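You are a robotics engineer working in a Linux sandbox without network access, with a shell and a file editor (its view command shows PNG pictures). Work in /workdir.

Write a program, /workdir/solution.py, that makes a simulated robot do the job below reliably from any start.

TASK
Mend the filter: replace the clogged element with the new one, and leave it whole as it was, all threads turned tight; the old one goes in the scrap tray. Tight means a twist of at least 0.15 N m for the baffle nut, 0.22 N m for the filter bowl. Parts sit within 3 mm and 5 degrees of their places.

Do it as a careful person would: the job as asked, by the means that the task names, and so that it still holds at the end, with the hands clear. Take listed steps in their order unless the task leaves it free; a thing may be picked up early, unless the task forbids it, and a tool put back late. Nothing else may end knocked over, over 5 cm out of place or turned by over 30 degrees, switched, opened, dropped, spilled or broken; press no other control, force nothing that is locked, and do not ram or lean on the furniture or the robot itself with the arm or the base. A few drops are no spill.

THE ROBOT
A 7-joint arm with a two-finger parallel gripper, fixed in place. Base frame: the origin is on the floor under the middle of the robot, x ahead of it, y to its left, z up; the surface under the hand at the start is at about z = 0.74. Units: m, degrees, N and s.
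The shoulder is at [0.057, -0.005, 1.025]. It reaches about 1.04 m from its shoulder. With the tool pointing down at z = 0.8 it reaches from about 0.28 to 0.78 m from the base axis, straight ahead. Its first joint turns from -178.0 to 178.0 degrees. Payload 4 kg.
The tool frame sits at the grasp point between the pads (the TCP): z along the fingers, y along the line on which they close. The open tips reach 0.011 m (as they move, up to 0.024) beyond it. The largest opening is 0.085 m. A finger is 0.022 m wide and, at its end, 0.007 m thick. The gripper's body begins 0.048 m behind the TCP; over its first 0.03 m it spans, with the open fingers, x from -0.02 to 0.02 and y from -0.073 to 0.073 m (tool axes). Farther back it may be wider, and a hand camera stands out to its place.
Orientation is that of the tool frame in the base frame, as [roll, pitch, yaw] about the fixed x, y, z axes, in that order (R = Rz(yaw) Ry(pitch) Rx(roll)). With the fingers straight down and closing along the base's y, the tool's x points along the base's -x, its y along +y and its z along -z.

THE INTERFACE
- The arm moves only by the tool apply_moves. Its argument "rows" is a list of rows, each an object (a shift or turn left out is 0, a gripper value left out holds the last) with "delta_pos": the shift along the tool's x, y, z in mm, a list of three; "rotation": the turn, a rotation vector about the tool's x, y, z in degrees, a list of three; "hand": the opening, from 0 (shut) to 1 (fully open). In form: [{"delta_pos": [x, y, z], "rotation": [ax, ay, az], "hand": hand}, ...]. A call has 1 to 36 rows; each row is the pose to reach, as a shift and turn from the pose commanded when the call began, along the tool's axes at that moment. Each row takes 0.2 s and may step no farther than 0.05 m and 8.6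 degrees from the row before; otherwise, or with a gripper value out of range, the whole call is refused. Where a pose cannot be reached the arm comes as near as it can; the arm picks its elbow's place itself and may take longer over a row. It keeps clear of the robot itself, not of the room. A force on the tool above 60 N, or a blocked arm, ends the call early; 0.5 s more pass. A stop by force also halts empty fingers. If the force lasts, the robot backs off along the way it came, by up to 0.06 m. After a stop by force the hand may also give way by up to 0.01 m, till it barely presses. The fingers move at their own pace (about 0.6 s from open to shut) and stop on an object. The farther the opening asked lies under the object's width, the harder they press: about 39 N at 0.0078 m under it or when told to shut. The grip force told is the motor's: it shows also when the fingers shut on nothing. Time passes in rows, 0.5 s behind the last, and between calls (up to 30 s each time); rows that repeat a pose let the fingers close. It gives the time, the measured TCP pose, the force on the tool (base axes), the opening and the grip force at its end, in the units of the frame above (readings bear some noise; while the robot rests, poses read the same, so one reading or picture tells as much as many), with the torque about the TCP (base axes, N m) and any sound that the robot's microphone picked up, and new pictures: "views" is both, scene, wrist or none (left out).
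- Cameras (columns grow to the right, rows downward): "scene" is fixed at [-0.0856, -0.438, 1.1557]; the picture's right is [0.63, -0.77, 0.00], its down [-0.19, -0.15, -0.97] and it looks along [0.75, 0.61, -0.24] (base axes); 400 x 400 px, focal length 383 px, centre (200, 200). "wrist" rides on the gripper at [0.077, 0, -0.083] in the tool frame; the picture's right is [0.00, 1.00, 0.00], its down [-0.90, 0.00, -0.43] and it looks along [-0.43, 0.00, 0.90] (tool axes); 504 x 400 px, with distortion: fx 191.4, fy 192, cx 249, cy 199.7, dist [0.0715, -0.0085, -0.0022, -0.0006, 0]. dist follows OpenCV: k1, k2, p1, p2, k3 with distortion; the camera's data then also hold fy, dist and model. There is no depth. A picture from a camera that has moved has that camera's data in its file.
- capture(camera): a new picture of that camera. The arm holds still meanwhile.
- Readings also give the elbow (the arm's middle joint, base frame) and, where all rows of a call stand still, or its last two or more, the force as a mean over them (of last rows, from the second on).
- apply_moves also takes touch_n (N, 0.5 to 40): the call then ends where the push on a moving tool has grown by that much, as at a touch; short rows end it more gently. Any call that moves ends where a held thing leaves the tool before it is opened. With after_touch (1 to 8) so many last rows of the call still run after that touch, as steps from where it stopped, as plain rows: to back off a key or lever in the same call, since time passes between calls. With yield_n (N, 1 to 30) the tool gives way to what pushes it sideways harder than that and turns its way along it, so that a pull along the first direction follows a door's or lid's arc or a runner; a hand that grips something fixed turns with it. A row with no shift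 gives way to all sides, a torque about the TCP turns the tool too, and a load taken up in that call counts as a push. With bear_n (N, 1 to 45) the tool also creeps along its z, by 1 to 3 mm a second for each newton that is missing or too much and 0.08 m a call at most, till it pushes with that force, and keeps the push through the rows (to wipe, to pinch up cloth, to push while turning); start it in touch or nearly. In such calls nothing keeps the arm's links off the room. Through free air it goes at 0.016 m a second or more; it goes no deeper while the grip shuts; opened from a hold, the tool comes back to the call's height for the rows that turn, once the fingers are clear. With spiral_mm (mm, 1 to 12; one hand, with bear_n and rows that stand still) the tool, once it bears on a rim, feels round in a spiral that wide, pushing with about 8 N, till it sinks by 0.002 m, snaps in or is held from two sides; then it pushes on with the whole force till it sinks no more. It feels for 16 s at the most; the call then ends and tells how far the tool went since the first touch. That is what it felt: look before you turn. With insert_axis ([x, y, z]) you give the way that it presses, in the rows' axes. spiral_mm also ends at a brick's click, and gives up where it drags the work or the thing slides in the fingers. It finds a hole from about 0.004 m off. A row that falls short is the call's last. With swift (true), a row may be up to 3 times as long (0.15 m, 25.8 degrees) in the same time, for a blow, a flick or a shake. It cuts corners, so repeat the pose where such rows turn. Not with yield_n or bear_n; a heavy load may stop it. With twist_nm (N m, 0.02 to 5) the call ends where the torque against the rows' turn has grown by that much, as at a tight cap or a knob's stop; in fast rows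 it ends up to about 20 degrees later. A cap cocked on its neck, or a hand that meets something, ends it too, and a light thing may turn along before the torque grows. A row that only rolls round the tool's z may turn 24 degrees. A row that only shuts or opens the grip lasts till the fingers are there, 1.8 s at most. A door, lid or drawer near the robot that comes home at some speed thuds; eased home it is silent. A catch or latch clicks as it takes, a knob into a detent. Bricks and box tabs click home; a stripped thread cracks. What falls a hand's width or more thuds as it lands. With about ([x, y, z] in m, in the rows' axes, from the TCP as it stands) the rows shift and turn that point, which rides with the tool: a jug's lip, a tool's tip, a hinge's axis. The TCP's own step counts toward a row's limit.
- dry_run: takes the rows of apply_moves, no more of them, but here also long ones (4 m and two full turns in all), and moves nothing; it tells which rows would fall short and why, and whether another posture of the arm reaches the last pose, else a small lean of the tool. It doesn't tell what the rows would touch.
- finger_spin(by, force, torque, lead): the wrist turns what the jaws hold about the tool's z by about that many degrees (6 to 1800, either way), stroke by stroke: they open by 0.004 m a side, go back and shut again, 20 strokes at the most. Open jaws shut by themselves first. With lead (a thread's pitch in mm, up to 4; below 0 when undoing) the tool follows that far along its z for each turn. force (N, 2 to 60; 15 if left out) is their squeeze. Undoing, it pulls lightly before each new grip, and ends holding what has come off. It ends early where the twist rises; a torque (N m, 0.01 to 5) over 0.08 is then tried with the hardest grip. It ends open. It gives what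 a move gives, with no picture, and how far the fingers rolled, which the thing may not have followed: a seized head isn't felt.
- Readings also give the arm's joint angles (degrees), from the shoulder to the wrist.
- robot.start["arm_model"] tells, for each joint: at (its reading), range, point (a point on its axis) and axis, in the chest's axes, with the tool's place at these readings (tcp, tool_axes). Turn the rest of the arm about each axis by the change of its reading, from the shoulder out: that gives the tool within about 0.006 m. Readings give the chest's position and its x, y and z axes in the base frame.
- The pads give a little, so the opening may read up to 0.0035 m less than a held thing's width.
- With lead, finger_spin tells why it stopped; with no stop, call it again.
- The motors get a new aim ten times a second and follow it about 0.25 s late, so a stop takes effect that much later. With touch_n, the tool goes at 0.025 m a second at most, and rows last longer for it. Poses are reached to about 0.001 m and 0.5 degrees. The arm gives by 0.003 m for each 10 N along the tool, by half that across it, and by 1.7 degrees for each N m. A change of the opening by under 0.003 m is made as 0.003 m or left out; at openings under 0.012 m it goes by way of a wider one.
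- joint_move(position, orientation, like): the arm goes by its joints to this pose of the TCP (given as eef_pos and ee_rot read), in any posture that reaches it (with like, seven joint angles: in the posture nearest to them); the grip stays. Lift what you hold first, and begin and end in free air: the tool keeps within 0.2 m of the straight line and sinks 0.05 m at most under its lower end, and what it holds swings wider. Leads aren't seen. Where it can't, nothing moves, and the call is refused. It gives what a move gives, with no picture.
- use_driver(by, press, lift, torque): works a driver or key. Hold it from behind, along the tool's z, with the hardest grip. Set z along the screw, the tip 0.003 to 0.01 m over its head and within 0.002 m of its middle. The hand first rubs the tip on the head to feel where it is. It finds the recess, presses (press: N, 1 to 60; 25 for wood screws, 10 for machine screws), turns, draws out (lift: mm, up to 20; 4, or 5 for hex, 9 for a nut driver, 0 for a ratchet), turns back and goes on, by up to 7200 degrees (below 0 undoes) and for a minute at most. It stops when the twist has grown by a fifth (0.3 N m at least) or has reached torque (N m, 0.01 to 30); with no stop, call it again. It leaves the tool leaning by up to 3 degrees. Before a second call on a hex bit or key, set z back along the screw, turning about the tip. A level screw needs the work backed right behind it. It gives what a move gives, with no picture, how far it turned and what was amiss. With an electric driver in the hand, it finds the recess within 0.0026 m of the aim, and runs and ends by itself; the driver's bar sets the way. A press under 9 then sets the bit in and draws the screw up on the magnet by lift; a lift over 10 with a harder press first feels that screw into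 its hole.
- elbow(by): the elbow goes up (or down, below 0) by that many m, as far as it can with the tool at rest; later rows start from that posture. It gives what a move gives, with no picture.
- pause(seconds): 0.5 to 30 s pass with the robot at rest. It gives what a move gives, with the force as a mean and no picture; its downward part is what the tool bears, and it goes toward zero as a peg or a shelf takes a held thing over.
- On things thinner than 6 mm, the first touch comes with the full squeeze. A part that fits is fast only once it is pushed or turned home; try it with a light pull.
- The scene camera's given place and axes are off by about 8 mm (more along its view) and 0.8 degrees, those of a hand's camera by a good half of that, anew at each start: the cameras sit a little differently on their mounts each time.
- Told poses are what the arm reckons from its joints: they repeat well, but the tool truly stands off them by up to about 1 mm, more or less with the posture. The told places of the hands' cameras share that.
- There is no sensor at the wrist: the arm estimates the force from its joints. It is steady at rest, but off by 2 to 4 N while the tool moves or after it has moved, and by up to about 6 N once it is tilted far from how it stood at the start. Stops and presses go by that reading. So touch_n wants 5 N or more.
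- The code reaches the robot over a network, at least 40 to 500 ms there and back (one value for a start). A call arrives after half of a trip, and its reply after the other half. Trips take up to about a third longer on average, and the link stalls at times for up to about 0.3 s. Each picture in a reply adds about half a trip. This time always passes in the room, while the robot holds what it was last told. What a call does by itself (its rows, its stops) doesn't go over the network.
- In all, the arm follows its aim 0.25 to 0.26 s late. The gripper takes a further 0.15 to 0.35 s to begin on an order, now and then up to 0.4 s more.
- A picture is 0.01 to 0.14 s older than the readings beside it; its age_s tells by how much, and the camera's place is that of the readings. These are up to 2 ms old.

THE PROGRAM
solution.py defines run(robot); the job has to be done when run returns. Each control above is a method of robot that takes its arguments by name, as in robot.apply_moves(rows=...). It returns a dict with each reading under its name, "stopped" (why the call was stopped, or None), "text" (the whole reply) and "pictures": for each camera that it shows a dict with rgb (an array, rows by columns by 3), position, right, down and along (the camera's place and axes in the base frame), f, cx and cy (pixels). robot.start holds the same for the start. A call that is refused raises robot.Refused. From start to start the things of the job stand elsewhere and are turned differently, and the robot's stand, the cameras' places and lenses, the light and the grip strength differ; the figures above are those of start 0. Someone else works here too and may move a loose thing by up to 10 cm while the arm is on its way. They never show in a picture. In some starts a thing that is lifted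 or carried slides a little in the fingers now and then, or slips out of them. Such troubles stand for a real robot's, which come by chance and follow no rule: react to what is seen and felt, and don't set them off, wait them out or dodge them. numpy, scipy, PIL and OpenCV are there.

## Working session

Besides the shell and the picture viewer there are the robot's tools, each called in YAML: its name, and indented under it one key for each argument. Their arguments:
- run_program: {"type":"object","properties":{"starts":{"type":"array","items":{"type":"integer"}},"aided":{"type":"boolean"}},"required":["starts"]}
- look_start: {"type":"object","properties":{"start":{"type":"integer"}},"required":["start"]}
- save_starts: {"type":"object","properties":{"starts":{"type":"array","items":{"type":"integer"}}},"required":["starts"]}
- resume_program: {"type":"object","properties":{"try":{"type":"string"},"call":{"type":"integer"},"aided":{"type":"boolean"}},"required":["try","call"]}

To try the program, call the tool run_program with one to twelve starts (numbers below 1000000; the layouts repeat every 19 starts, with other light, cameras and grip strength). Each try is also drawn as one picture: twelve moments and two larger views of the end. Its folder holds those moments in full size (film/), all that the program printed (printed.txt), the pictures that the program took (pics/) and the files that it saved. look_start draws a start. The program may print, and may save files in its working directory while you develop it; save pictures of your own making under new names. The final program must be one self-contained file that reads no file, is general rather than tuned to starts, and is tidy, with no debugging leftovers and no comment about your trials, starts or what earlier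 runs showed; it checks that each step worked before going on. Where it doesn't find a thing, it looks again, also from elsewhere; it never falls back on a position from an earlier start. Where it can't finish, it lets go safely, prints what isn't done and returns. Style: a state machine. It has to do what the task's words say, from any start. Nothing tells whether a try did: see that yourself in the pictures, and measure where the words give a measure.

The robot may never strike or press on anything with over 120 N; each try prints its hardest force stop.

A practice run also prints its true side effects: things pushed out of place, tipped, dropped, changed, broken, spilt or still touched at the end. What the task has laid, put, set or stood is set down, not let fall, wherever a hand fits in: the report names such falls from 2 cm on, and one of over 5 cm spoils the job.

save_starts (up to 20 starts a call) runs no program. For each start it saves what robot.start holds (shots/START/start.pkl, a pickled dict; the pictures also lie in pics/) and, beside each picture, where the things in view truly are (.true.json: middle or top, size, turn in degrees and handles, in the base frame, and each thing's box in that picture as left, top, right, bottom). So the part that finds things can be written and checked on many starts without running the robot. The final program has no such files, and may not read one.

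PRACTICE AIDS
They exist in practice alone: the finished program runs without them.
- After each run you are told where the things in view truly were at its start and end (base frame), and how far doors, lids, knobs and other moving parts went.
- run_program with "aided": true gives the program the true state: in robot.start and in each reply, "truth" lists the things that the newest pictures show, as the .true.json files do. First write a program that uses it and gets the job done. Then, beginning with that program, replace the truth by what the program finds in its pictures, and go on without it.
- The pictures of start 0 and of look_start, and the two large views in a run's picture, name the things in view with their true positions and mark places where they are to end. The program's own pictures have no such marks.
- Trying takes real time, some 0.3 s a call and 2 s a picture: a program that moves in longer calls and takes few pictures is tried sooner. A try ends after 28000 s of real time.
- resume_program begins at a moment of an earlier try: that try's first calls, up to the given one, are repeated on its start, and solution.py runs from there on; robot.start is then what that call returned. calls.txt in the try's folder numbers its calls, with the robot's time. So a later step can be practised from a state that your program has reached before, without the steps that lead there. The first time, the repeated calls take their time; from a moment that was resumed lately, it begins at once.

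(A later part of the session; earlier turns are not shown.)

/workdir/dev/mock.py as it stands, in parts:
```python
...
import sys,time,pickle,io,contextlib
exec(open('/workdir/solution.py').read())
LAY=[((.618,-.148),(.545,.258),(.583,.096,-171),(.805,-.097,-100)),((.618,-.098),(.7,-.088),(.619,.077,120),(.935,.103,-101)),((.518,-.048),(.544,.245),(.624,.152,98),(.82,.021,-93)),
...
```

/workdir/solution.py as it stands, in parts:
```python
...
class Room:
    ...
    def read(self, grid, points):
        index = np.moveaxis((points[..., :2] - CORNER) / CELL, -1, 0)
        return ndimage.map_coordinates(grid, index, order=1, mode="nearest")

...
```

```bash
cd /workdir && sed -n 420,860p solution.py
```

```text
        camera = self.robot.capture(camera="wrist")["pictures"]["wrist"]
        return View(camera, rotation(self.here), mount)

    def follow(self, path, opening=None, **options):
        """Runs a list of poses, and tells whether the hand came through without a stop."""
        for first in range(0, len(path), 36):
            stretch = path[first:first + 36]
            back = rotation(self.aim).inv()
            rows = [{"delta_pos": (1000 * back.apply(hand[:3] - self.aim[:3])).tolist(),
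                     "rotation": (back * rotation(hand)).as_rotvec(degrees=True).tolist()}
                    for hand in stretch]
            if opening is not None:
                rows[0]["hand"] = float(np.clip(opening / FULL_OPENING, 0.0, 1.0))
            self.call("apply_moves", rows=rows, **options)
            if self.reply["stopped"] or "out of reach" in self.reply["text"]:
                self.aim = self.here
                return False
            self.aim = stretch[-1].copy()
        return True

    def move(self, *targets, step=0.03, turn=20.0, **options):
        """Goes straight from target to target, by at most this step and turn in a row."""
        path = [self.aim]
        for target in targets:
            start, change = path[-1], target - path[-1]
            shift, angle = np.linalg.norm(change[:3]), abs(change[3]) + np.linalg.norm(change[4:])
            only_rolls = not (start[4:].any() or target[4:].any()) and shift < 2e-5 * angle
            swing = turn if only_rolls else min(turn, 8.0)
            count = int(np.ceil(max(shift / step, angle / swing, 1)))
            path += [start + change * row / count for row in range(1, count + 1)]
        return self.follow(path[1:] + path[-1:], **options)

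    def trim(self):
        """Takes out what the hand, in free air, stands off its aim."""
        target = self.aim
        for _ in range(2):
            error = np.abs(self.here - target)
            if error[:3].max() < 0.0006 and error[4:].max() < 0.3:
                break
            self.aim = self.here
            self.move(target)

    def fingers(self, opening):
        self.follow([self.aim], opening)
        return self.opening


# ---------------------------------------------------------------------------------------------
# The room: where the table is bare, and how high everything else stands on it.

CELL = 0.01
CORNER = np.array([0.2, -0.95])
FILTER_STEPS = (0.066, TABLE + 0.008), (0.052, FILTER_HEAD + 0.002), (0.027, FILTER_HEAD + 0.014)
STUD_TIP = FILTER_HEAD + 0.065
TALLEST = 0.29


class Room:
    def __init__(self):
        self.cells = np.dstack([*(np.indices((105, 170)) * CELL + CORNER[:, None, None]),
                                np.full((105, 170), TABLE)])
        self.bare = np.zeros(self.cells.shape[:2], bool)
        self.to_edge = self.into_wall = self.front = None
        self.axis = None
        self.places = {}

    def note(self, view):
        """Adds the bare table that a view shows; big unseen stretches count as tall walls."""
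        seen = view.sample("table", view.project(self.cells), FINE) > 0.6
        self.bare |= seen & view.shows(self.cells) & (apart(self.cells, view.eye) < 0.6)
        self.bare |= self.tops(self.cells, 0.012) > TABLE
        labels, _ = ndimage.label(self.bare)
        table = labels == 1 + np.bincount(labels.ravel(), minlength=2)[1:].argmax()
        rows, columns = (np.flatnonzero(table.sum(axis=other) > 4) for other in (1, 0))
        if not (len(rows) and len(columns)):
            raise Trouble("the table is not in view")
        self.front = CORNER[0] + rows[0] * CELL
        walls = ndimage.binary_opening(~table, np.ones((5, 5)))
        self.to_edge = ndimage.distance_transform_edt(~walls) * CELL
        beside = np.zeros(table.shape[1], bool)
        beside[max(columns[0] - 8, 0):columns[0] + 2] = True
        beside[columns[-1] - 1:columns[-1] + 9] = True
        walls[:rows[0] + 2] = walls[:, beside] = False
        self.into_wall = CELL * (ndimage.distance_transform_edt(walls)
                                 - ndimage.distance_transform_edt(~walls))

    def on_axis(self, height):
        """The upright place on the filter's axis at this height."""
        return np.r_[self.axis, height, 0.0, 0.0, 0.0]

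    def read(self, grid, points):
        index = np.moveaxis((points[..., :2] - CORNER) / CELL, -1, 0)
        return ndimage.map_coordinates(grid, index, order=1, mode="nearest")

    def outside(self, thing, points):
        """How far the points lie outside the thing, as seen from above."""
        ways = COMPASS[::2] @ Rot.from_rotvec(self.places[thing][5] * UP).as_matrix()[:2, :2].T
        bounds = (thing.at(self.places[thing])[:, :2] @ ways.T).max(axis=0)
        return (points[..., :2] @ ways.T - bounds).max(axis=-1)

    def tops(self, points, margin, skip=None):
        """The height of the filter and the loose things within a margin of the points."""
        tops = np.full(points.shape[:-1], TABLE)
        if self.axis is not None:
            distance = apart(points, self.axis) - margin
            for radius, top in (*FILTER_STEPS, (0.004, STUD_TIP)):
                tops[distance < radius] = top
        for thing, place in self.places.items():
            if thing is not skip:
                distance = self.outside(thing, points)
                top = thing.at(place)[:, 2].max()
                if thing is TRAY:
                    top = np.where(distance < -0.005 - margin, TRAY_FLOOR, top)
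                tops = np.where(distance < margin, np.maximum(tops, top), tops)
        return tops

    def depths(self, points, margin, skip=None):
        """How deep the points lie inside anything; below 0 where they are free."""
        walls = TABLE + np.clip(6.0 * (self.read(self.into_wall, points) + margin), 0.0, TALLEST)
        return np.maximum(walls, self.tops(points, margin, skip)) - points[..., 2]

    def in_tray(self, points):
        return self.outside(TRAY, points) < -0.008 if TRAY in self.places else points[..., 0] < 0.0

    def by_fixture(self, place):
        """Whether the place is at the foot of the filter or of a wall."""
        return (0.03 < apart(place, self.axis) < FILTER_STEPS[0][0]
                or self.read(self.into_wall, place[None])[0] > -0.025)

    def could_hold(self, thing, places):
        """Whether the thing can be at each of these places."""
        return ((self.read(self.to_edge, places) > 0.004) & (places[:, 2] > TABLE + 0.004)
                & (self.tops(places, -0.004, thing) < places[:, 2] + 0.012))

    def could_prop(self, thing, place):
        """Whether there is anything for the thing to lean on at this place."""
        points = thing.at(place)
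        return (self.tops(points, 0.006, thing).max() > TABLE
                or self.read(self.into_wall, points).max() > -0.015)

    def free_spots(self, thing, near):
        """Places on the bare table with room for the thing and the hand, best first.

        Round things roll, so the best ones are well back from the table's front edge.
        """
        cells = self.cells[::2, ::2].reshape(-1, 3)
        cells = cells[(self.read(self.to_edge, cells) > 0.05) & (apart(cells, SHOULDER) > 0.38)]
        cells = cells[(self.tops(cells, thing.radius + 0.03, thing) <= TABLE)
                      & (apart(cells, SHOULDER) < 0.66)]
        if not len(cells):
            raise Trouble("there is no free spot on the table")
        others = [place for other, place in self.places.items()
                  if other is not thing and apart(place, self.axis) > 0.03]
        cost = (apart(cells, near) + 0.5 * apart(cells, self.axis)
                + sum(1.5 * np.maximum(0.15 - apart(cells, place), 0.0) for place in others)
                + 3.0 * np.maximum(0.13 - self.read(self.to_edge, cells), 0.0)
                + 2.0 * np.maximum(self.front + 0.22 - cells[:, 0], 0.0)
                + 0.6 * np.maximum(apart(cells, SHOULDER) - 0.55, 0.0))
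        return cells[np.argsort(cost)]


# ---------------------------------------------------------------------------------------------
# The hand's skills: finding, picking, carrying, setting down and turning.

HEADINGS = np.arange(-135.0, 136.0, 15.0)
GRIP_PITCHES = np.arange(PITCHES[0], PITCHES[1] + 1.0, 5.0)
STROKE = 250.0      # the wrist's turn between two grips
MAX_STROKES = 14
SNUG = 0.4          # the rise in twist that ends a stroke
FIRM = 2.5          # from this multiple of the tight twist on, a reading is beyond doubt


def placed(poses, points):
    """The tool's points in the base frame, for each pose."""
    return points @ rotation(poses).as_matrix().transpose(0, 2, 1) + poses[:, None, :3]


def swept(opening, closing_to):
    """The hand's points along its last stretch toward a thing."""
    points = hand_points(opening, closing_to)
    return np.vstack([points - UP * back for back in (0.0, 0.03, 0.06)])


def clearing(thing):
    """How far behind its grip the fingertips are clear of the thing."""
    return thing.height - thing.tips + 0.014


def sag(thing):
    """The room to leave under a carried thing, which may slide down in the fingers."""
    return min(thing.height - thing.tips, 0.032) + 0.004


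@dataclass
class Grip:
    hand: np.ndarray    # the pose in which it is taken
    width: float
    slant: float        # the hand's pitch at which the thing then stands; None if held by its ends

    @property
    def square(self):
        """Whether the thing's axis runs along the fingers."""
        return self.slant is not None and abs(self.slant) < 0.2

    def misfit(self, thing):
        """By how many degrees the grip misses letting the thing be stood up."""
        if self.slant is None:
            return 90.0
        rights_itself = 30.0 if thing is NUT else 6.0
        return max(abs(self.slant - np.clip(self.slant, *PITCHES)) - rights_itself, 0.0)

    def cost(self, thing, heading):
        """How much less handy it is than an upright, square grip at this heading."""
        cost = abs(self.hand[3] - heading) / 400.0 + np.linalg.norm(self.hand[4:]) / 150.0
        if not self.square:
            cost += 1.2 + abs(180.0 if self.slant is None else self.slant) / 300.0
        return cost if thing is OLD else cost + min(self.misfit(thing) / 4.0, 1.5)


class Worker:
    def __init__(self, robot):
        self.arm = Arm(robot)
        self.room = Room()
        self.mount = np.zeros(6)
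        self.held = None    # the thing in the fingers
        self.hold = None    # its place in the tool's axes
        self.grip = None    # how it was gripped
        self.misses = 0     # picks that have failed in a row
        self.home = {}      # heights at which the parts showed before they were taken off

    # Moving

    def feel(self, *targets, **options):
        """A move that may end early; tells whether it went through."""
        through = self.arm.move(*targets, **options)
        if self.held and (self.arm.opening < 0.6 * self.grip.width
                          or "left the tool" in (self.arm.reply["stopped"] or "")):
            thing, self.held = self.held, None
            self.room.places[thing] = thing.resting(self.arm.here, TABLE)
            raise Trouble(f"the {thing.name} slipped out of the fingers")
        return through

    def go(self, *targets, **options):
        if not self.feel(*targets, **options):
            raise Trouble(f"a move ended early ({self.arm.reply['stopped'] or 'out of reach'})")

    def body(self):
        points = hand_points(self.arm.opening, self.arm.opening)
        return np.vstack([points, self.held.at(self.hold)]) if self.held else points

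    def rate(self, poses, costs, points, skip):
        """The poses' costs, plus more for straining the arm or bringing the points near things."""
        poses = np.array(poses)
        points = placed(poses, points)
        deepest = self.room.depths(points, 0.003, skip).max(axis=1)
        crowded = (self.room.depths(points, 0.015, skip) > 0.001).sum(axis=1)
        return (np.array(costs) + strain(poses) + 0.5 * strain(raised(poses, 0.03))
                + 400.0 * np.maximum(deepest - 0.001, 0.0) + 0.03 * crowded)

    def travel(self, goal):
        """Goes to a pose in free air, no higher over things than it has to."""
        start = self.arm.aim
        count = 2 + int(max(apart(start, goal) / 0.02, np.abs(goal - start)[3:].max() / 8.0))
        path = np.linspace(start, goal, count)
        depth = self.room.depths(placed(path, self.body()), 0.012, self.held).max(axis=1)
        needed = path[:, 2] + depth + (sag(self.held) if self.held else 0.012)
        if self.held:
            path[:, 2] = min(start[2], goal[2])
        falls = 1.5 * np.maximum(apart(path[:, None], path[None]) - 0.02, 0.0)
        path[:, 2] = np.maximum(path[:, 2], (needed - falls).max(axis=1))
        path = [within_reach(hand) for hand in path]
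        step = 0.015 if self.held else 0.04
        if path[0][2] > start[2] + 0.005:
            self.go(path[0], step=step)
        if apart(start, goal) < 1e-4 and not np.r_[start[4:], goal[4:]].any():
            path = [raised(path[-1], 0.0)]
        self.go(*path[1 - len(path):], within_reach(goal), step=step)

    def over_axis(self, height, side):
        """The upright pose over the filter, with the heading counted from the middle one."""
        return pose([*self.room.axis, height], bearing(self.room.axis) + side)

    @property
    def side(self):
        """The hand's heading, counted from the middle one over the filter."""
        return self.arm.aim[3] - bearing(self.room.axis)

    # Looking

    def look(self):
        view = self.arm.view(self.mount)
        self.room.note(view)
        return view

    def look_at(self, thing, point, distance, heading):
        poses = np.array([backed(pose(point, bearing(point) + side, pitch), distance + more)
                          for side in HEADINGS for pitch in (0, -15, -30, -45)
                          for more in (0.0, 0.05)])
        eyes = placed(poses, np.array([[0.077, 0.0, -0.083]]))
        sights = point + UP * 0.004 + (eyes - point) * np.linspace(0.15, 1.0, 12)[:, None]
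        hidden = (self.room.depths(sights, 0.008, thing) > 0.0).any(axis=1)
        costs = (abs(poses[:, 3] - heading) / 150.0 + np.linalg.norm(poses[:, 4:], axis=1) / 30.0
                 + 4.0 * np.linalg.norm(poses[:, :3] - point, axis=1) + 0.8 * hidden)
        self.travel(poses[self.rate(poses, costs, self.body(), self.held).argmin()])
        return self.look()

    def recognise(self, views, thing):
        """The thing's place as two of these views (or the only one) show it, or None."""
        room, settled = self.room, []
        for tilt in thing.rests:
            guesses = np.vstack([view.guesses(thing, TABLE, tilt) for view in views])
            if thing is not TRAY:
                guesses[room.in_tray(guesses), 2] += TRAY_FLOOR - TABLE
                guesses = guesses[room.could_hold(thing, guesses)]
            if len(guesses):
                settled.append(fit(views, thing, guesses, SLIDING))
        if thing is not TRAY:
            stacked = [room.on_axis(thing.seat + gap) for gap in np.arange(0, 0.02, 0.003)]
            settled.append(fit(views, thing, stacked, np.diag([0.002, 0.002, 0.002, 0, 0, 0])))
            for _, place in list(settled):
                score, leaning = fit(views, thing, place, TUMBLING, rounds=20)
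                fits = apart(leaning, room.axis) < 0.03 or room.could_hold(thing, leaning[None])[0]
                if fits and room.could_prop(thing, leaning):
                    settled.append((score - 0.22 * thing.sure, leaning))
        if thing is NEW:    # the filter's base and the leaflet are just as pale
            settled = [(score - 0.15 * room.by_fixture(place), place) for score, place in settled]
        for score, place in sorted(settled, key=lambda found: -found[0]):
            weaker = sorted(match([view], thing, place)[0] for view in views)[-2:][0]
            on_top = apart(place, room.axis) > 0.03 or place[2] > thing.seat - 0.006
            if score > thing.sure and weaker > 0.7 * thing.sure and on_top:
                return place
        return None

    def follow_up(self, view, thing, place):
        """The thing's place if the view shows it close to the given one, else None."""
        score, seen = fit([view], thing, place, 0.6 * SLIDING)
        shift = apart(seen, place)
        needed = thing.sure * (0.6 if shift < 0.003 else 1.0)
        return seen if shift < 0.012 and score > needed else None

    def locate(self, thing, heading=None):
        """Looks where the thing was last, then round about, till two views agree on it."""
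        room = self.room
        last = room.places.get(thing, thing.resting(room.axis + [0.0, 0.2], TABLE))
        heading = self.arm.aim[3] if heading is None else heading
        view = self.look_at(thing, last[:3], 0.09 + thing.height / 2, heading)
        seen = self.follow_up(view, thing, last)
        if seen is not None and apart(seen, last) < 0.004 and tilt_of(last) < 1.0:
            if match([view], thing, seen)[0] > 1.5 * thing.sure or self.on_filter(thing, seen):
                room.places[thing] = seen
                return seen
        room.places.pop(thing, None)
        stations = room.cells[5::18, 5::22].reshape(-1, 3)
        usable = (room.read(room.to_edge, stations) > 0.02) & (apart(stations, SHOULDER) < 0.85)
        stations = sorted(stations[usable], key=lambda spot: apart(spot, last))
        for station in [np.r_[last[:2], TABLE]] * 2 + stations:
            for _ in range(3):
                glimpse = self.recognise([view], thing)
                if glimpse is None:
                    break
                earlier, view = view, self.look_at(thing, glimpse[:3], 0.11 + thing.height / 2,
                                                   self.other_side())
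                place = self.recognise([earlier, view], thing)
                if place is not None:
                    room.places[thing] = place
                    return place
            view = self.look_at(thing, station, 0.24, self.other_side())
        room.places[thing] = last
        raise Missing(f"the {thing.name} is not to be found")

    def other_side(self):
        """A heading a third of a turn on from the present one."""
        middle = bearing(self.arm.aim)
        return middle + wrap(self.arm.aim[3] - middle + 120.0)

    def on_filter(self, thing, place):
        return (apart(place, self.room.axis) < 0.006 and place[2] > thing.seat - 0.006
                and min(tilt_of(place), 180.0 - tilt_of(place) * thing.two_ended) < 12.0)

    def height_on_filter(self, thing):
        """The height at which the part shows on the filter's axis, always from the same pose."""
        self.travel(self.over_axis(thing.seat + thing.height / 2 + 0.045, 90.0))
        self.arm.trim()
        score, place = fit([self.look()], thing, self.room.on_axis(thing.seat),
                           np.array([[0.0, 0.0, 0.004, 0, 0, 0],
                                     [*0.001 * level(self.arm.aim[3] + 90.0), 0, 0, 0]]))
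        return place[2] if score > 0.8 * thing.sure else None

    # Picking up and setting down

    def plan_grip(self, thing, place, heading):
        """The best grip on the thing: one that lets it be stood up, if there is room for that."""
        plans = []
        for grips in (self.side_grips(thing, place), self.end_grips(thing, place)):
            if grips:
                costs = [grip.cost(thing, heading) for grip in grips]
                points = swept(grips[0].width + 0.018, grips[0].width)
                plans += zip(self.rate([grip.hand for grip in grips], costs, points, thing), grips)
        return min(plans, key=lambda plan: plan[0])[1]

    def side_grips(self, thing, place):
        """Grips across the thing's axis."""
        grips = []
        for axis in (axis_of(place), -axis_of(place))[:1 + thing.two_ended]:
            tilt = np.degrees(np.arccos(np.clip(axis[2], -1.0, 1.0)))
            toward = azimuth_of(axis) - bearing(place)
            if 0.1 < tilt < 179.9:
                ways = [(wrap(toward), -tilt), (wrap(toward + 180.0), tilt)]
            else:
                ways = [(side, tilt) for side in HEADINGS]
            for side, offset in ways:
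                for pitch in {*GRIP_PITCHES, np.clip(-offset, *PITCHES)}:
                    slant = wrap(pitch + offset)
                    above_foot = thing.tips + 0.008 + 0.007 * abs(np.sin(np.radians(slant)))
                    point = place[:3] + axis * (above_foot - thing.height / 2)
                    hand = pose(point, bearing(place) + side, pitch)
                    grips.append(Grip(self.pads_at(hand, thing.width), thing.width, slant))
        return grips

    def end_grips(self, thing, place):
        """Grips on the two ends of a short thing that lies on its side."""
        if thing.height > FULL_OPENING - 0.024 or abs(tilt_of(place) - 90.0) > 20.0:
            return []
        toward = azimuth_of(axis_of(place)) - bearing(place)
        hands = [pose(place[:3], bearing(place) + wrap(toward + turn), pitch)
                 for turn in (-90.0, 90.0) for pitch in GRIP_PITCHES]
        return [Grip(self.pads_at(hand, thing.height), thing.height, None) for hand in hands]

    def pads_at(self, hand, width):
        """The pose that has the ends of the pads where this one has the TCP, clear of the floor."""
        floor = TRAY_FLOOR if self.room.in_tray(hand) else TABLE
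        hand = backed(hand, fingertips(width) - 0.008)
        lowest = placed(hand[None], hand_points(width, width)[:12])[0, :, 2].min()
        return raised(hand, max(0.0, floor + 0.003 - lowest))

    def opening_for(self, thing, grip):
        """The widest opening, up to an ample one, with which the fingers fit in round the thing."""
        for spare in (0.024, 0.017, 0.01):
            points = placed(grip.hand[None], swept(grip.width + spare, grip.width))
            if self.room.depths(points, 0.003, thing).max() < 0.001:
                break
```

```bash
cd /workdir && sed -n 860,1264p solution.py
```

```text
                break
        return grip.width + spare

    def pick(self, thing, place, heading):
        """Grips a loose thing, once two looks in a row have shown it at the same place."""
        self.arm.fingers(FULL_OPENING)
        heading -= 70.0 * (self.misses % 4)
        self.misses += 1
        for _ in range(5):
            grip = self.plan_grip(thing, place, heading)
            heading = grip.hand[3]
            self.travel(backed(grip.hand, clearing(thing) if tilt_of(place) < 30.0 else 0.06))
            self.arm.trim()
            seen = self.follow_up(self.look(), thing, place)
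            if seen is None:
                break
            shift, place = seen[:3] - place[:3], seen
            self.room.places[thing] = seen
            if np.linalg.norm(shift) < 0.003:
                grip.hand[:3] += shift
                self.arm.fingers(self.opening_for(thing, grip))
                self.go(backed(grip.hand, 0.025))
                self.go(grip.hand, step=0.005, touch_n=9.0)
                self.arm.trim()
                return self.close_on(thing, place, grip)
        raise Trouble(f"the {thing.name} has moved")

    def close_on(self, thing, place, grip):
        """Shuts the fingers, which have to stop at the thing's width: on it and on nothing else."""
        back = rotation(self.arm.aim).inv()
        widest = grip.width if grip.square or grip.slant is None else 2 * thing.radius
        if not grip.width - 0.005 < self.arm.fingers(0.0) < widest + 0.0025:
            raise Trouble(f"the fingers did not get a proper grip on the {thing.name}")
        self.held, self.grip, self.misses = thing, grip, 0
        self.hold = moved(place, back, -back.apply(self.arm.aim[:3]))
        self.hold[1] = 0.0

    def release(self):
        """Opens the fingers, notes where the thing is left, and draws back from it."""
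        thing, hand = self.held, self.arm.here
        self.held = None
        self.arm.fingers(self.grip.width + 0.022)
        self.room.places[thing] = moved(self.hold, rotation(hand), hand[:3])
        self.go(within_reach(backed(self.arm.aim, clearing(thing) + 0.01)))
        self.arm.fingers(FULL_OPENING)

    def landings(self, spots, floor, pitches):
        """Poses that set the held thing on the spots, best first; pitches come with their costs."""
        poses, costs = [], []
        for pitch, cost in pitches:
            for side in HEADINGS[::2]:
                hand = pose([0.0, 0.0, 0.0], bearing(spots[0]) + side, pitch)
                place = moved(self.hold, rotation(hand), 0.0)
                height = floor - self.held.at(place)[:, 2].min()
                for rank, spot in enumerate(spots):
                    poses.append(hand + np.r_[spot[:2] - place[:2], height, 0.0, 0.0, 0.0])
                    costs.append(cost + 0.04 * rank + abs(hand[3] - self.arm.aim[3]) / 300.0)
        points = swept(self.grip.width + 0.022, self.grip.width)
        return np.array(poses)[self.rate(poses, costs, points, self.held).argsort()]

    def lower(self, goal, leeway=0.0):
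        """Lowers the held thing till it bears, and tells how far short of the pose it is then.

        A stop well short of it is felt again; with a leeway, also that far to each side.
        """
        sides = [leeway * level(goal[3] + turn) for turn in (0, 180, 90, 270) if leeway]
        for shift in (0.0, 0.0, *sides, 0.0):
            below = raised(goal, -0.005)
            below[:3] += shift
            above = raised(below, self.arm.aim[2] + 0.001 - below[2])
            self.feel(above, below, step=0.003, touch_n=6.0)
            gap = self.arm.here[2] - goal[2]
            if gap < 0.003:
                break
        return gap

    def land(self, landing, floor):
        """Sets the held thing down and lets it go."""
        thing = self.held
        self.travel(raised(landing, sag(thing)))
        self.lower(landing)
        self.release()
        place = self.room.places[thing]
        if tilt_of(place) < 35.0 or thing.two_ended and tilt_of(place) > 145.0:
            self.room.places[thing] = thing.resting(place, floor)

    def set_aside(self):
        """Stands the held thing on the table, or lays it so that the next grip can stand it up."""
        thing, pitch = self.held, self.grip.slant
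        stands = self.grip.misfit(thing) == 0.0
        if pitch is None:
            pitch = 0.0
        elif not stands:
            pitch = min((wrap(pitch + sign * thing.rests[1]) for sign in (-1, 1)),
                        key=lambda lying: abs(lying - np.mean(PITCHES)))
        spots = self.room.free_spots(thing, self.arm.aim)
        spots = spots[np.unique(np.geomspace(1, len(spots), 24).astype(int)) - 1]
        landings = self.landings(spots, TABLE, [(np.clip(pitch, *PITCHES), 0.0)])
        handy = (landing for landing in landings[:80] if stands or self.can_stand_up(landing))
        self.land(next(handy, landings[0]), TABLE)

    def can_stand_up(self, landing):
        """Whether the held thing, laid down from this pose, offers a grip that stands it up."""
        thing, place = self.held, moved(self.hold, rotation(landing), landing[:3])
        place = thing.resting(place, TABLE, thing.rests[1], azimuth_of(axis_of(place)))
        return self.plan_grip(thing, place, landing[3]).misfit(thing) == 0.0

    # Working on the filter

    def grip_height(self, thing, middle):
        return middle - thing.height / 2 + thing.tips + fingertips(thing.width)

    def at_seat(self):
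        """Whether the held part is down on its seat or its thread."""
        place = moved(self.hold, rotation(self.arm.aim), self.arm.aim[:3])
        return self.on_filter(self.held, place) and place[2] < self.held.seat + THREAD + 0.002

    def grip_on_filter(self, thing, middle, side):
        grip = self.over_axis(self.grip_height(thing, middle), side)
        self.travel(raised(grip, clearing(thing)))
        self.arm.fingers(thing.width + 0.024)
        self.go(grip, step=0.005, touch_n=9.0)
        self.arm.trim()
        self.close_on(thing, self.room.on_axis(middle), Grip(grip, thing.width, 0.0))

    def regrip(self, height, side):
        """Lets go of the part on its thread, turns the wrist back and grips it again."""
        thing, self.held = self.held, None
        middle = thing.seat + height - self.grip_height(thing, thing.seat)
        self.room.places[thing] = self.room.on_axis(middle)
        self.arm.fingers(thing.width + 0.014)
        self.go(self.over_axis(height, self.side), self.over_axis(height, side))
        self.close_on(thing, self.room.places[thing], self.grip)

    def take_off(self, thing, middle):
        """Unscrews the part if it has a thread, and lifts it clear of its seat."""
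        self.grip_on_filter(thing, middle, -STROKE / 2 if thing.lead else 90.0)
        rise = thing.lead * STROKE / 360.0
        for _ in range(MAX_STROKES if thing.lead else 0):
            start, height = self.arm.aim, self.arm.here[2]
            self.go(raised(start, 0.002), raised(start, 0.002 + rise, STROKE),
                    raised(start, 0.005 + rise, STROKE))
            if self.arm.here[2] - height > rise + 0.0035:
                break
            self.regrip(start[2] + rise, -STROKE / 2)
        start = self.arm.aim
        if not any(self.feel(raised(start, 0.02), step=0.005, touch_n=12.0) for _ in range(3)):
            self.lower(start)
            self.release()
            raise Trouble(f"the {thing.name} does not come off")

    def put_on(self, thing):
        """Brings the held part onto its seat, or onto the first turn of its thread."""
        side = STROKE / 2 if thing.lead else np.clip(self.side, -90.0, 120.0)
        seated = self.over_axis(thing.seat + self.hold[2], side)
        top = self.room.tops(self.room.axis[None], 0.02, thing)[0]
        self.travel(raised(seated, top + sag(thing) - (thing.seat - thing.height / 2)))
        self.arm.trim()
        if not (self.catch_thread(raised(seated, THREAD)) if thing.lead
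                else self.lower(seated, 0.001) < 0.04):
            raise Trouble(f"the {thing.name} does not go on")

    def catch_thread(self, start):
        """Gives the held part a stroke under a light push, till a pull shows that it has caught."""
        for _ in range(3):
            if self.lower(start, 0.0012) > sag(self.held):
                break
            pressed = raised(self.arm.aim, -0.002)
            self.go(pressed)
            self.feel(raised(pressed, -0.002, -STROKE), turn=12.0, twist_nm=SNUG)
            resting = raised(self.arm.aim, self.arm.here[2] - self.arm.aim[2])
            self.go(raised(resting, 0.005))
            if self.arm.here[2] - resting[2] < 0.0033:
                self.go(resting)
                return True
            self.go(raised(start, self.arm.aim[2] - start[2]))
        return False

    def tighten(self, thing):
        """Screws the part down, and gives the most twist that it took on its seat.

        The twist reads roughly, so short of a firm reading the strokes go on for well over the
        thread's length; the fingers slip before the thread takes harm.
        """
        lowest, idle, most = self.grip_height(thing, thing.seat), [], 0.0
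        for _ in range(int(THREAD / thing.lead * 360.0 / STROKE) + 4):
            self.regrip(np.clip(self.arm.here[2], lowest, lowest + THREAD), STROKE / 2)
            pressed = raised(self.arm.aim, -0.0015)
            self.go(pressed)
            turned_down = raised(pressed, -thing.lead * STROKE / 360.0, -STROKE)
            if self.feel(turned_down, turn=12.0, twist_nm=SNUG):
                idle.append(self.arm.twist)
            else:
                most = max(most, self.nip_up(thing, lowest, np.median(idle or [0.0])))
            if most > FIRM * thing.tight:
                break
        return most

    def nip_up(self, thing, height, idle):
        """Turns the seated part on by small steps; gives the most twist read above the idle one."""
        self.regrip(height, max(self.side, -85.0))
        most = 0.0
        for _ in range(9):
            self.go(raised(self.arm.aim, 0.0, -4.0))
            most = max(most, self.arm.twist - idle)
            if most > FIRM * thing.tight:
                break
        return most


# ---------------------------------------------------------------------------------------------
# The job. A state's step returns True once it has seen that its work is done.

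SURVEY = [((0.55, -0.1), -100.0), ((0.6, -0.15), -10.0), ((0.6, 0.15), 10.0), ((0.58, 0.15), 100.0)]
SURVEY_HEIGHT = TABLE + 0.34
ROUND_THE_DRAIN = [(0.1, 120), (0.1, 0), (0.1, -120), (0.036, -120), (0.036, 0), (0.036, 120)]
MAX_PASSES = 18


class Job(Worker):
    def __init__(self, robot):
        super().__init__(robot)
        self.views = []
        self.states = {
            "find the filter": (self.survey, "measure the filter"),
            "measure the filter": (self.calibrate, "find the loose things"),
            "find the loose things": (self.take_stock, "take the bowl off"),
            "take the bowl off": (lambda: self.remove(BOWL), "take the nut off"),
            "take the nut off": (lambda: self.remove(NUT), "scrap the old element"),
            "scrap the old element": (self.scrap, "fit the new element"),
            "fit the new element": (lambda: self.install(NEW), "tighten the nut"),
            "tighten the nut": (lambda: self.install(NUT), "tighten the bowl"),
            "tighten the bowl": (lambda: self.install(BOWL), None),
        }

    def run(self):
        state, passes = "find the filter", 0
        while state and passes < MAX_PASSES:
            step, following = self.states[state]
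            try:
                state, passes = (following, 0) if step() else (state, passes + 1)
            except (Trouble, self.arm.robot.Refused) as trouble:
                print(f"{state}: {trouble}")
                passes += getattr(trouble, "passes", 1)
                self.let_go()
        self.withdraw()
        if state:
            names = list(self.states)
            print("Not done: " + ", ".join(names[names.index(state):]))
        else:
            print("The filter is mended.")

    def let_go(self):
        """Puts down whatever is still held, and brings the open hand up into free air."""
        self.arm.aim = self.arm.here
        try:
            if self.held and self.at_seat():
                self.release()
            elif self.held:
                self.set_aside()
        except (Trouble, self.arm.robot.Refused):
            self.arm.move(raised(self.arm.aim, -0.2), step=0.005, touch_n=6.0)
        self.held = None
        self.arm.fingers(min(self.arm.opening + 0.022, FULL_OPENING))
        way_back = np.clip(TABLE + 0.22 - self.arm.aim[2], 0.0, 0.09)
        self.arm.move(within_reach(backed(self.arm.aim, way_back)))
        self.arm.fingers(FULL_OPENING)

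    def withdraw(self):
        """Lifts the hand clear of the work."""
        self.arm.move(within_reach(raised(self.arm.aim, max(0.0, TABLE + 0.28 - self.arm.aim[2]))))

    def survey(self):
        """Looks over the table from four sides for a bowl that stands on a filter head."""
        offset = np.array([0.04, 0.06]) * (-1) ** (len(self.views) // 4) * bool(self.views)
        (x, y), heading = SURVEY[0]
        self.arm.call("joint_move", position=[x, y, SURVEY_HEIGHT + 0.04],
                      orientation=[180.0, 0.0, heading], like=[0, 20, 0, 80, 0, 80, heading])
        self.arm.aim = self.arm.here
        for xy, heading in SURVEY:
            self.go(pose([*xy + offset, SURVEY_HEIGHT], heading), step=0.04)
            self.views.append(self.arm.view(self.mount))
        guesses = [(view, view.guesses(BOWL, FILTER_HEAD, 0.0)) for view in self.views]
        finds = [fit([view], BOWL, places, SLIDING) for view, places in guesses if len(places)]
        places = np.array([place for score, place in finds if score > BOWL.sure]).reshape(-1, 6)
        groups = [places[apart(places, place) < 0.025] for place in places]
        agreeing = max(groups, key=len, default=[])
        if len(agreeing) < 2:
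            raise Trouble("the filter is not to be seen")
        self.room.axis = agreeing[:, :2].mean(axis=0)
        return True

    def calibrate(self):
        """Turns the camera round the bowl's drain, which gives both its mount and the axis."""
        room, views = self.room, []
        self.go(within_reach(self.over_axis(SURVEY_HEIGHT, 120.0)))
        for above, side in ROUND_THE_DRAIN:
            self.go(self.over_axis(DRAIN + above, side))
            views.append(self.arm.view(self.mount))
        drain = np.r_[room.axis, DRAIN]
        spots = [(view, view.brass_near(drain))
                 for view in views + [view for view in self.views if view.shows(drain)]]
        spots = [(view, pixel) for view, pixel in spots if pixel is not None]

        def misses(guess):
            pixels = [view.remount(guess[:6]).project([*guess[6:], DRAIN]) - pixel
                      for view, pixel in spots]
            return np.r_[np.ravel(pixels) / 0.3, guess[:3] / 0.004, guess[3:6] / 0.008]

        result = least_squares(misses, np.r_[self.mount, room.axis], x_scale=0.01, loss="soft_l1")
        shift = apart(result.x[6:], room.axis)
        if len(spots) < 6 or np.median(abs(result.fun)) > 2.0 or shift > 0.03:
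            raise Trouble("the pictures of the drain do not agree")
        self.mount, room.axis = result.x[:6], result.x[6:]
        room.places = {thing: room.on_axis(thing.seat) for thing in (BOWL, NUT, OLD)}
        for view in self.views + views:
            room.note(view.remount(self.mount))
        return True

    def take_stock(self):
        """Finds the loose things in the pictures so far, or else looks for them."""
        for thing in (TRAY, NEW):
            place = self.recognise(self.views, thing)
            self.room.places[thing] = self.locate(thing) if place is None else place
            self.room.note(self.views[-1])
        return True

    def first_sight(self, thing):
        """Notes how high a part shows while it is still home; tells if this was the first look."""
        if thing in self.home:
            return False
        height = self.height_on_filter(thing)
        if height is None:
            raise Trouble(f"the {thing.name} is not to be seen on the filter")
        self.home[thing] = height
        return True

    def remove(self, thing):
        """Gets the part off the filter, till it is seen standing on the table out of the way."""
        place = self.room.places[thing] if self.first_sight(thing) else self.locate(thing)
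        if self.on_filter(thing, place):
            self.take_off(thing, place[2])
        elif tilt_of(place) > 1.0 or apart(place, self.room.axis) < 0.065 + thing.radius:
            self.pick(thing, place, self.arm.aim[3])
        else:
            return True
        self.set_aside()
        return False

    def scrap(self):
        """Carries the old element over, till it is seen in the tray."""
        room = self.room
        place = room.places[OLD] if self.first_sight(OLD) else self.locate(OLD)
        if self.on_filter(OLD, place):
            self.take_off(OLD, place[2])
        else:
            self.locate(TRAY)
            if room.in_tray(place) and place[2] < TABLE + TRAY.height:
                return True
            self.pick(OLD, place, self.arm.aim[3])
        for _ in range(3):
            tray = self.locate(TRAY)
            spots = [moved(np.r_[x, y, np.zeros(4)], Rot.from_rotvec(tray[3:]), tray[:3])[:3]
                     for x in (0.0, -0.015, 0.015) for y in (0.0, -0.025, 0.025)]
            ways = [wrap((self.grip.slant or 0.0) + tilt) for tilt in (0.0, 90.0, 180.0, 270.0)]
            pitches = [(pitch, min(abs(pitch - way) for way in ways) / 15.0 + abs(pitch) / 60.0)
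                       for pitch in np.arange(-30.0, 11.0, 5.0)]
            landing = self.landings(spots, TRAY_FLOOR, pitches)[0]
            self.travel(raised(landing, 0.045))
            seen = self.follow_up(self.look(), TRAY, tray)
            if seen is not None:
                self.land(landing, TRAY_FLOOR)
                return False
        raise Trouble("the scrap tray keeps moving")

    def install(self, thing):
        """Fits the part from an upright, square grip, and checks that it sits at its old height."""
        heading = bearing(self.room.axis) + 105.0
        place = self.locate(thing, heading)
        if self.on_filter(thing, place):
            self.take_off(thing, place[2])
            self.set_aside()
            return False
        self.pick(thing, place, heading)
        if not self.grip.square or np.linalg.norm(self.arm.aim[4:]) > 1.0:
            self.set_aside()
            return False
        self.put_on(thing)
        twist = self.tighten(thing) if thing.lead else 0.0
        self.release()
        if twist < thing.tight:
            raise Trouble(f"the {thing.name} does not come tight")
        height = self.height_on_filter(thing)
        if height is None:
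            raise Trouble(f"the {thing.name} is not to be seen on the filter")
        self.room.places[thing] = self.room.on_axis(thing.seat)
        if abs(height - self.home.get(thing, self.home[OLD])) > (0.0025 if thing.lead else 0.006):
            raise Trouble(f"the {thing.name} is not home")
        if thing.lead:
            print(f"The {thing.name} is home and tight at about {twist:.2f} N m.")
        return True


def run(robot):
    Job(robot).run()
```

View /workdir/runs/036_start7012/film.png

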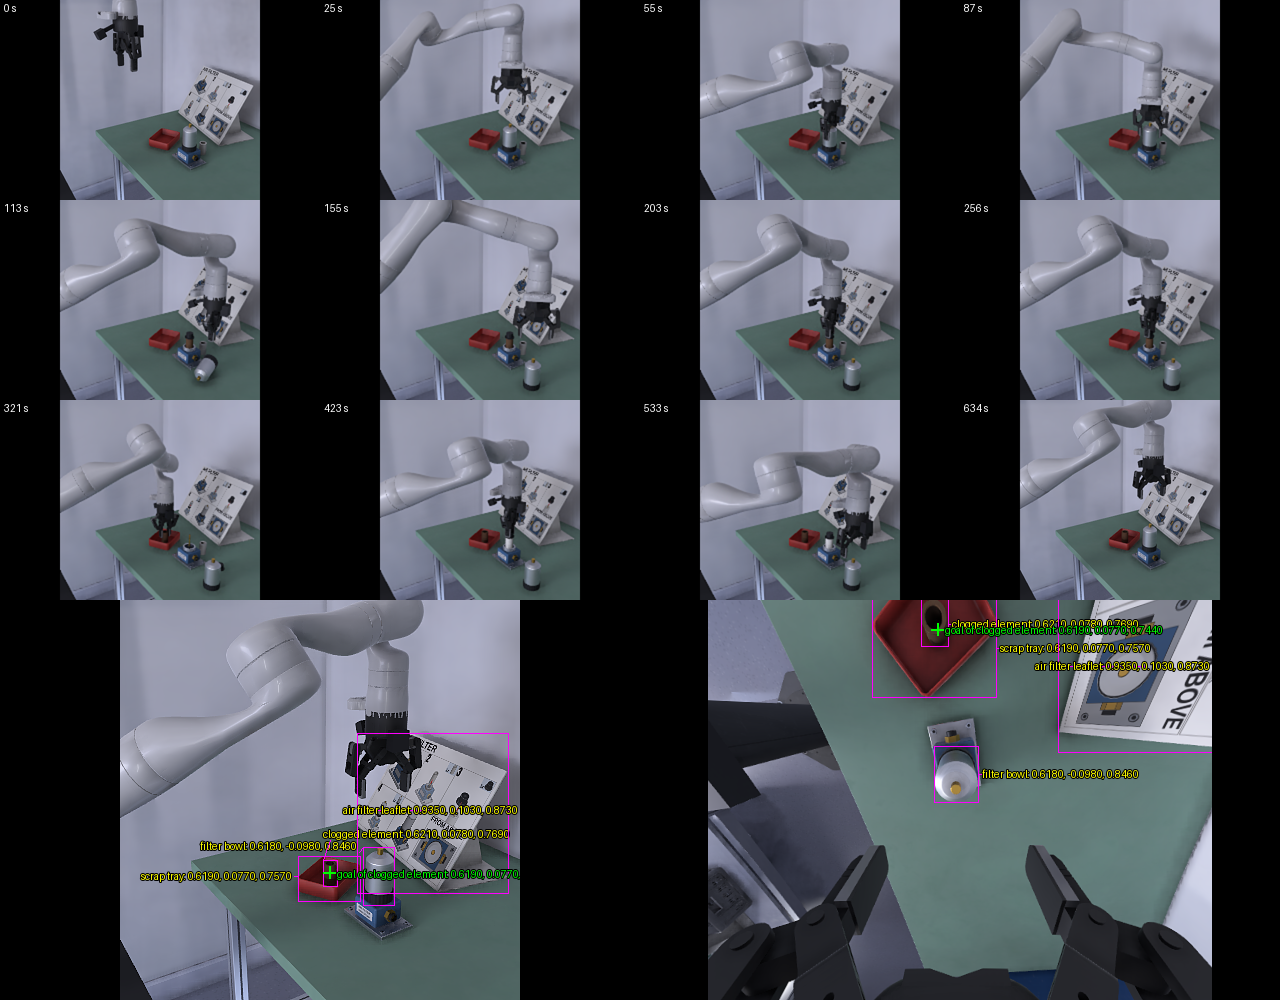

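```bash
cd /workdir && python3 - <<'E'
from PIL import Image, ImageDraw
import glob, os
ds = sorted(glob.glob('runs/036_start70*'))
S = Image.new('RGB', (4*400, 3*400))
for i, d in enumerate(ds):
    im = Image.open(d+'/film.png').convert('RGB').crop((760, 600, 1160, 1000))
    ImageDraw.Draw(im).text((4, 385), d[-4:], fill=(255, 255, 255))
    S.paste(im, (i % 4 * 400, i // 4 * 400))
S.save('dev/ends_wrist.png')
# the moment just before the bowl goes back on, to see the new element and the nut
for d in ds:
    print(d, sorted(os.listdir(d+'/film'))[-3:], open(d+'/solution.py').read() == open('solution.py').read())
    print('   ', open(d+'/printed.txt').read().replace('\n', ' | '))
E
```

```text
runs/036_start7001 ['09_484s.png', '10_597s.png', '11_706s.png'] True
    The baffle nut is home and tight at about 0.42 N m. | The filter bowl is home and tight at about 0.59 N m. | The filter is mended. | 
runs/036_start7002 ['09_425s.png', '10_528s.png', '11_628s.png'] True
    The baffle nut is home and tight at about 0.38 N m. | The filter bowl is home and tight at about 0.56 N m. | The filter is mended. | 
runs/036_start7003 ['09_453s.png', '10_638s.png', '11_725s.png'] True
    fit the new element: the new element has moved | The baffle nut is home and tight at about 0.55 N m. | The filter bowl is home and tight at about 0.69 N m. | The filter is mended. | 
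runs/036_start7004 ['09_401s.png', '10_497s.png', '11_610s.png'] True
    The baffle nut is home and tight at about 0.49 N m. | The filter bowl is home and tight at about 0.62 N m. | The filter is mended. | 
runs/036_start7005 ['09_470s.png', '10_580s.png', '11_706s.png'] True
    The baffle nut is home and tight at about 0.62 N m. | The filter bowl is home and tight at about 0.77 N m. | The filter is mended. | 
runs/036_start7006 ['09_422s.png', '10_567s.png', '11_703s.png'] True
    The baffle nut is home and tight at about 0.45 N m. | The filter bowl is home and tight at about 0.70 N m. | The filter is mended. | 
runs/036_start7007 ['09_474s.png', '10_600s.png', '11_728s.png'] True
    The baffle nut is home and tight at about 0.38 N m. | tighten the bowl: the filter bowl has moved | The filter bowl is home and tight at about 0.69 N m. | The filter is mended. | 
runs/036_start7008 ['09_407s.png', '10_509s.png', '11_615s.png'] True
    The baffle nut is home and tight at about 0.46 N m. | The filter bowl is home and tight at about 0.62 N m. | The filter is mended. | 
runs/036_start7009 ['09_549s.png', '10_755s.png', '11_825s.png'] True
    The baffle nut is home and tight at about 0.37 N m. | The filter bowl is home and tight at about 0.67 N m. | The filter is mended. | 
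runs/036_start7010 ['09_460s.png', '10_577s.png', '11_709s.png'] True
    The baffle nut is home and tight at about 0.41 N m. | The filter bowl is home and tight at about 0.80 N m. | The filter is mended. | 
runs/036_start7011 ['09_465s.png', '10_657s.png', '11_751s.png'] True
    fit the new element: the new element has moved | The baffle nut is home and tight at about 0.52 N m. | The filter bowl is home and tight at about 1.11 N m. | The filter is mended. | 
runs/036_start7012 ['09_423s.png', '10_533s.png', '11_634s.png'] True
    take the bowl off: the filter bowl slipped out of the fingers | The baffle nut is home and tight at about 0.49 N m. | The filter bowl is home and tight at about 0.76 N m. | The filter is mended. | 
```

View /workdir/dev/ends_wrist.png

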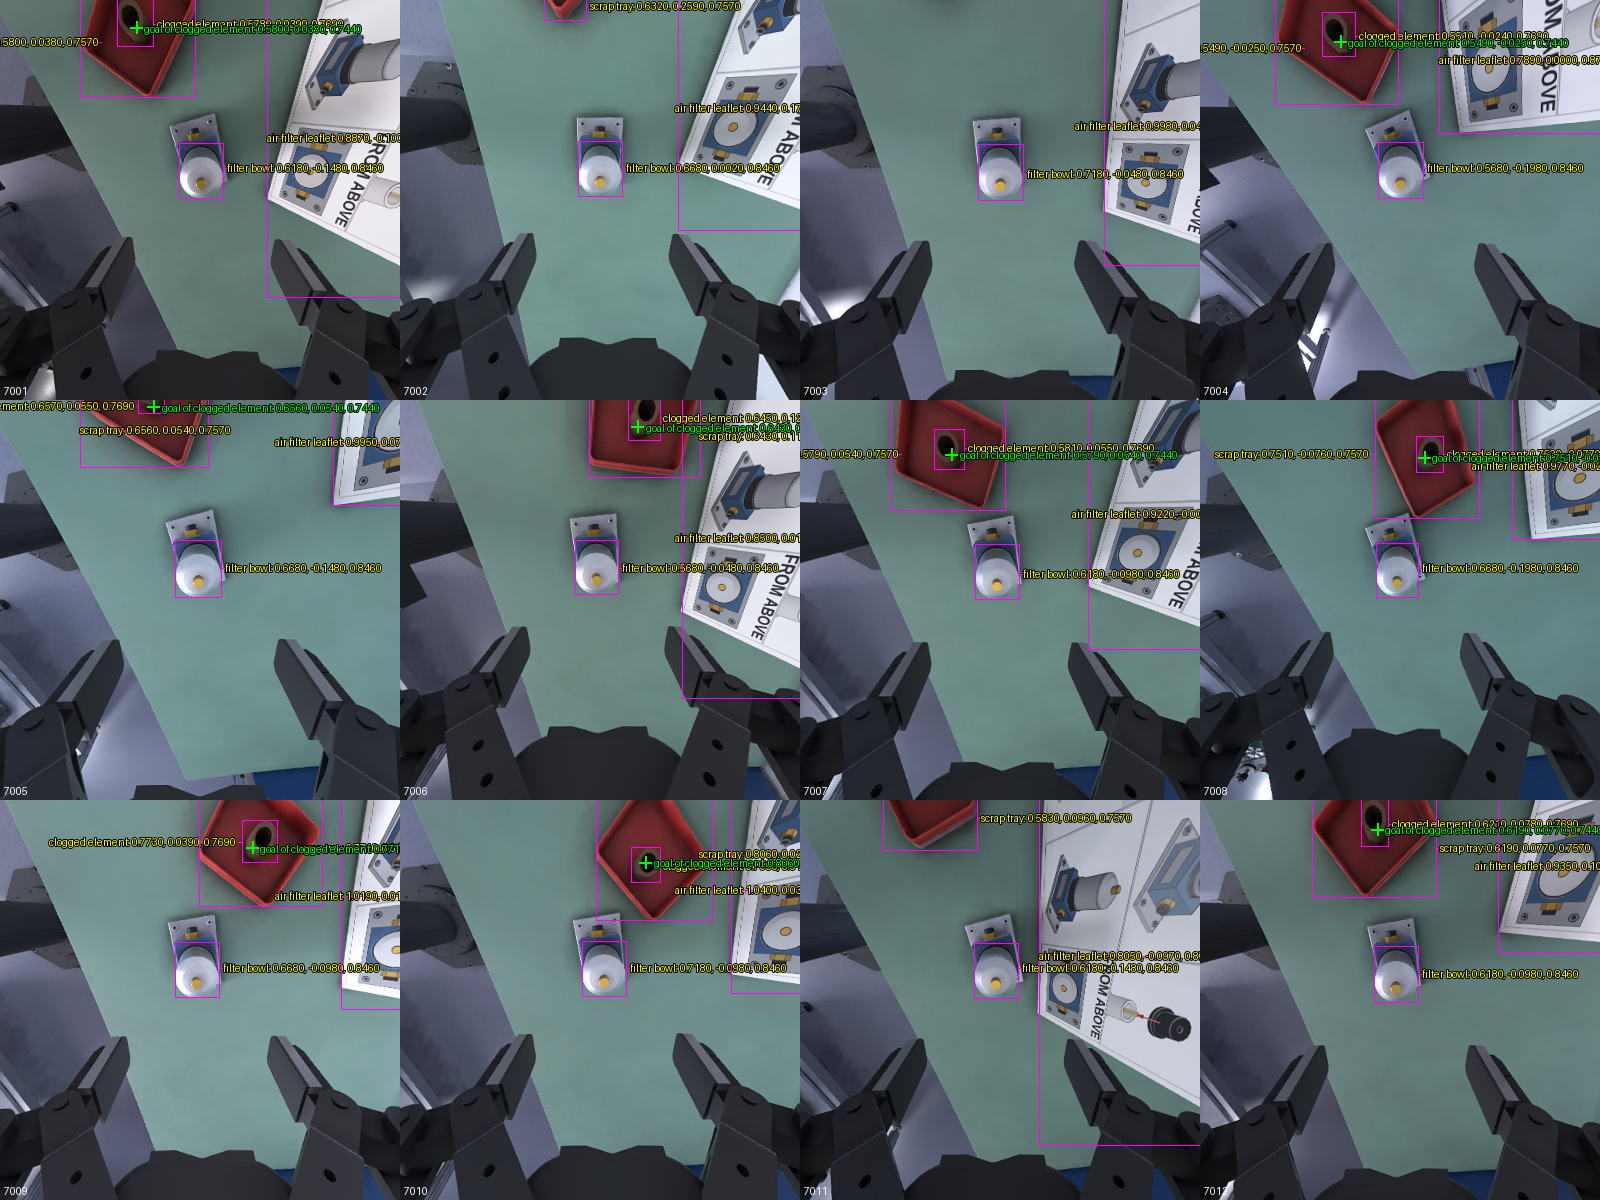

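```bash
cd /workdir && python3 - <<'E'
from PIL import Image, ImageDraw
import glob, os
S = Image.new('RGB', (3*520, 2*520))
for i, n in enumerate((7002, 7003, 7011)):
    d = f'runs/036_start{n}'
    fs = sorted(glob.glob(d+'/film/*.png'))
    for j, f in enumerate(fs[-2:]):
        im = Image.open(f).convert('RGB')
        w, h = im.size
        im = im.crop((int(w*.2), int(h*.3), int(w*.9), h)).resize((520, 520), Image.LANCZOS)
        ImageDraw.Draw(im).text((4, 4), f'{n} {os.path.basename(f)}', fill=(255, 255, 0))
        S.paste(im, (i*520, j*520))
S.save('dev/ends_scene.png')
E
```

```text
(no output)
```

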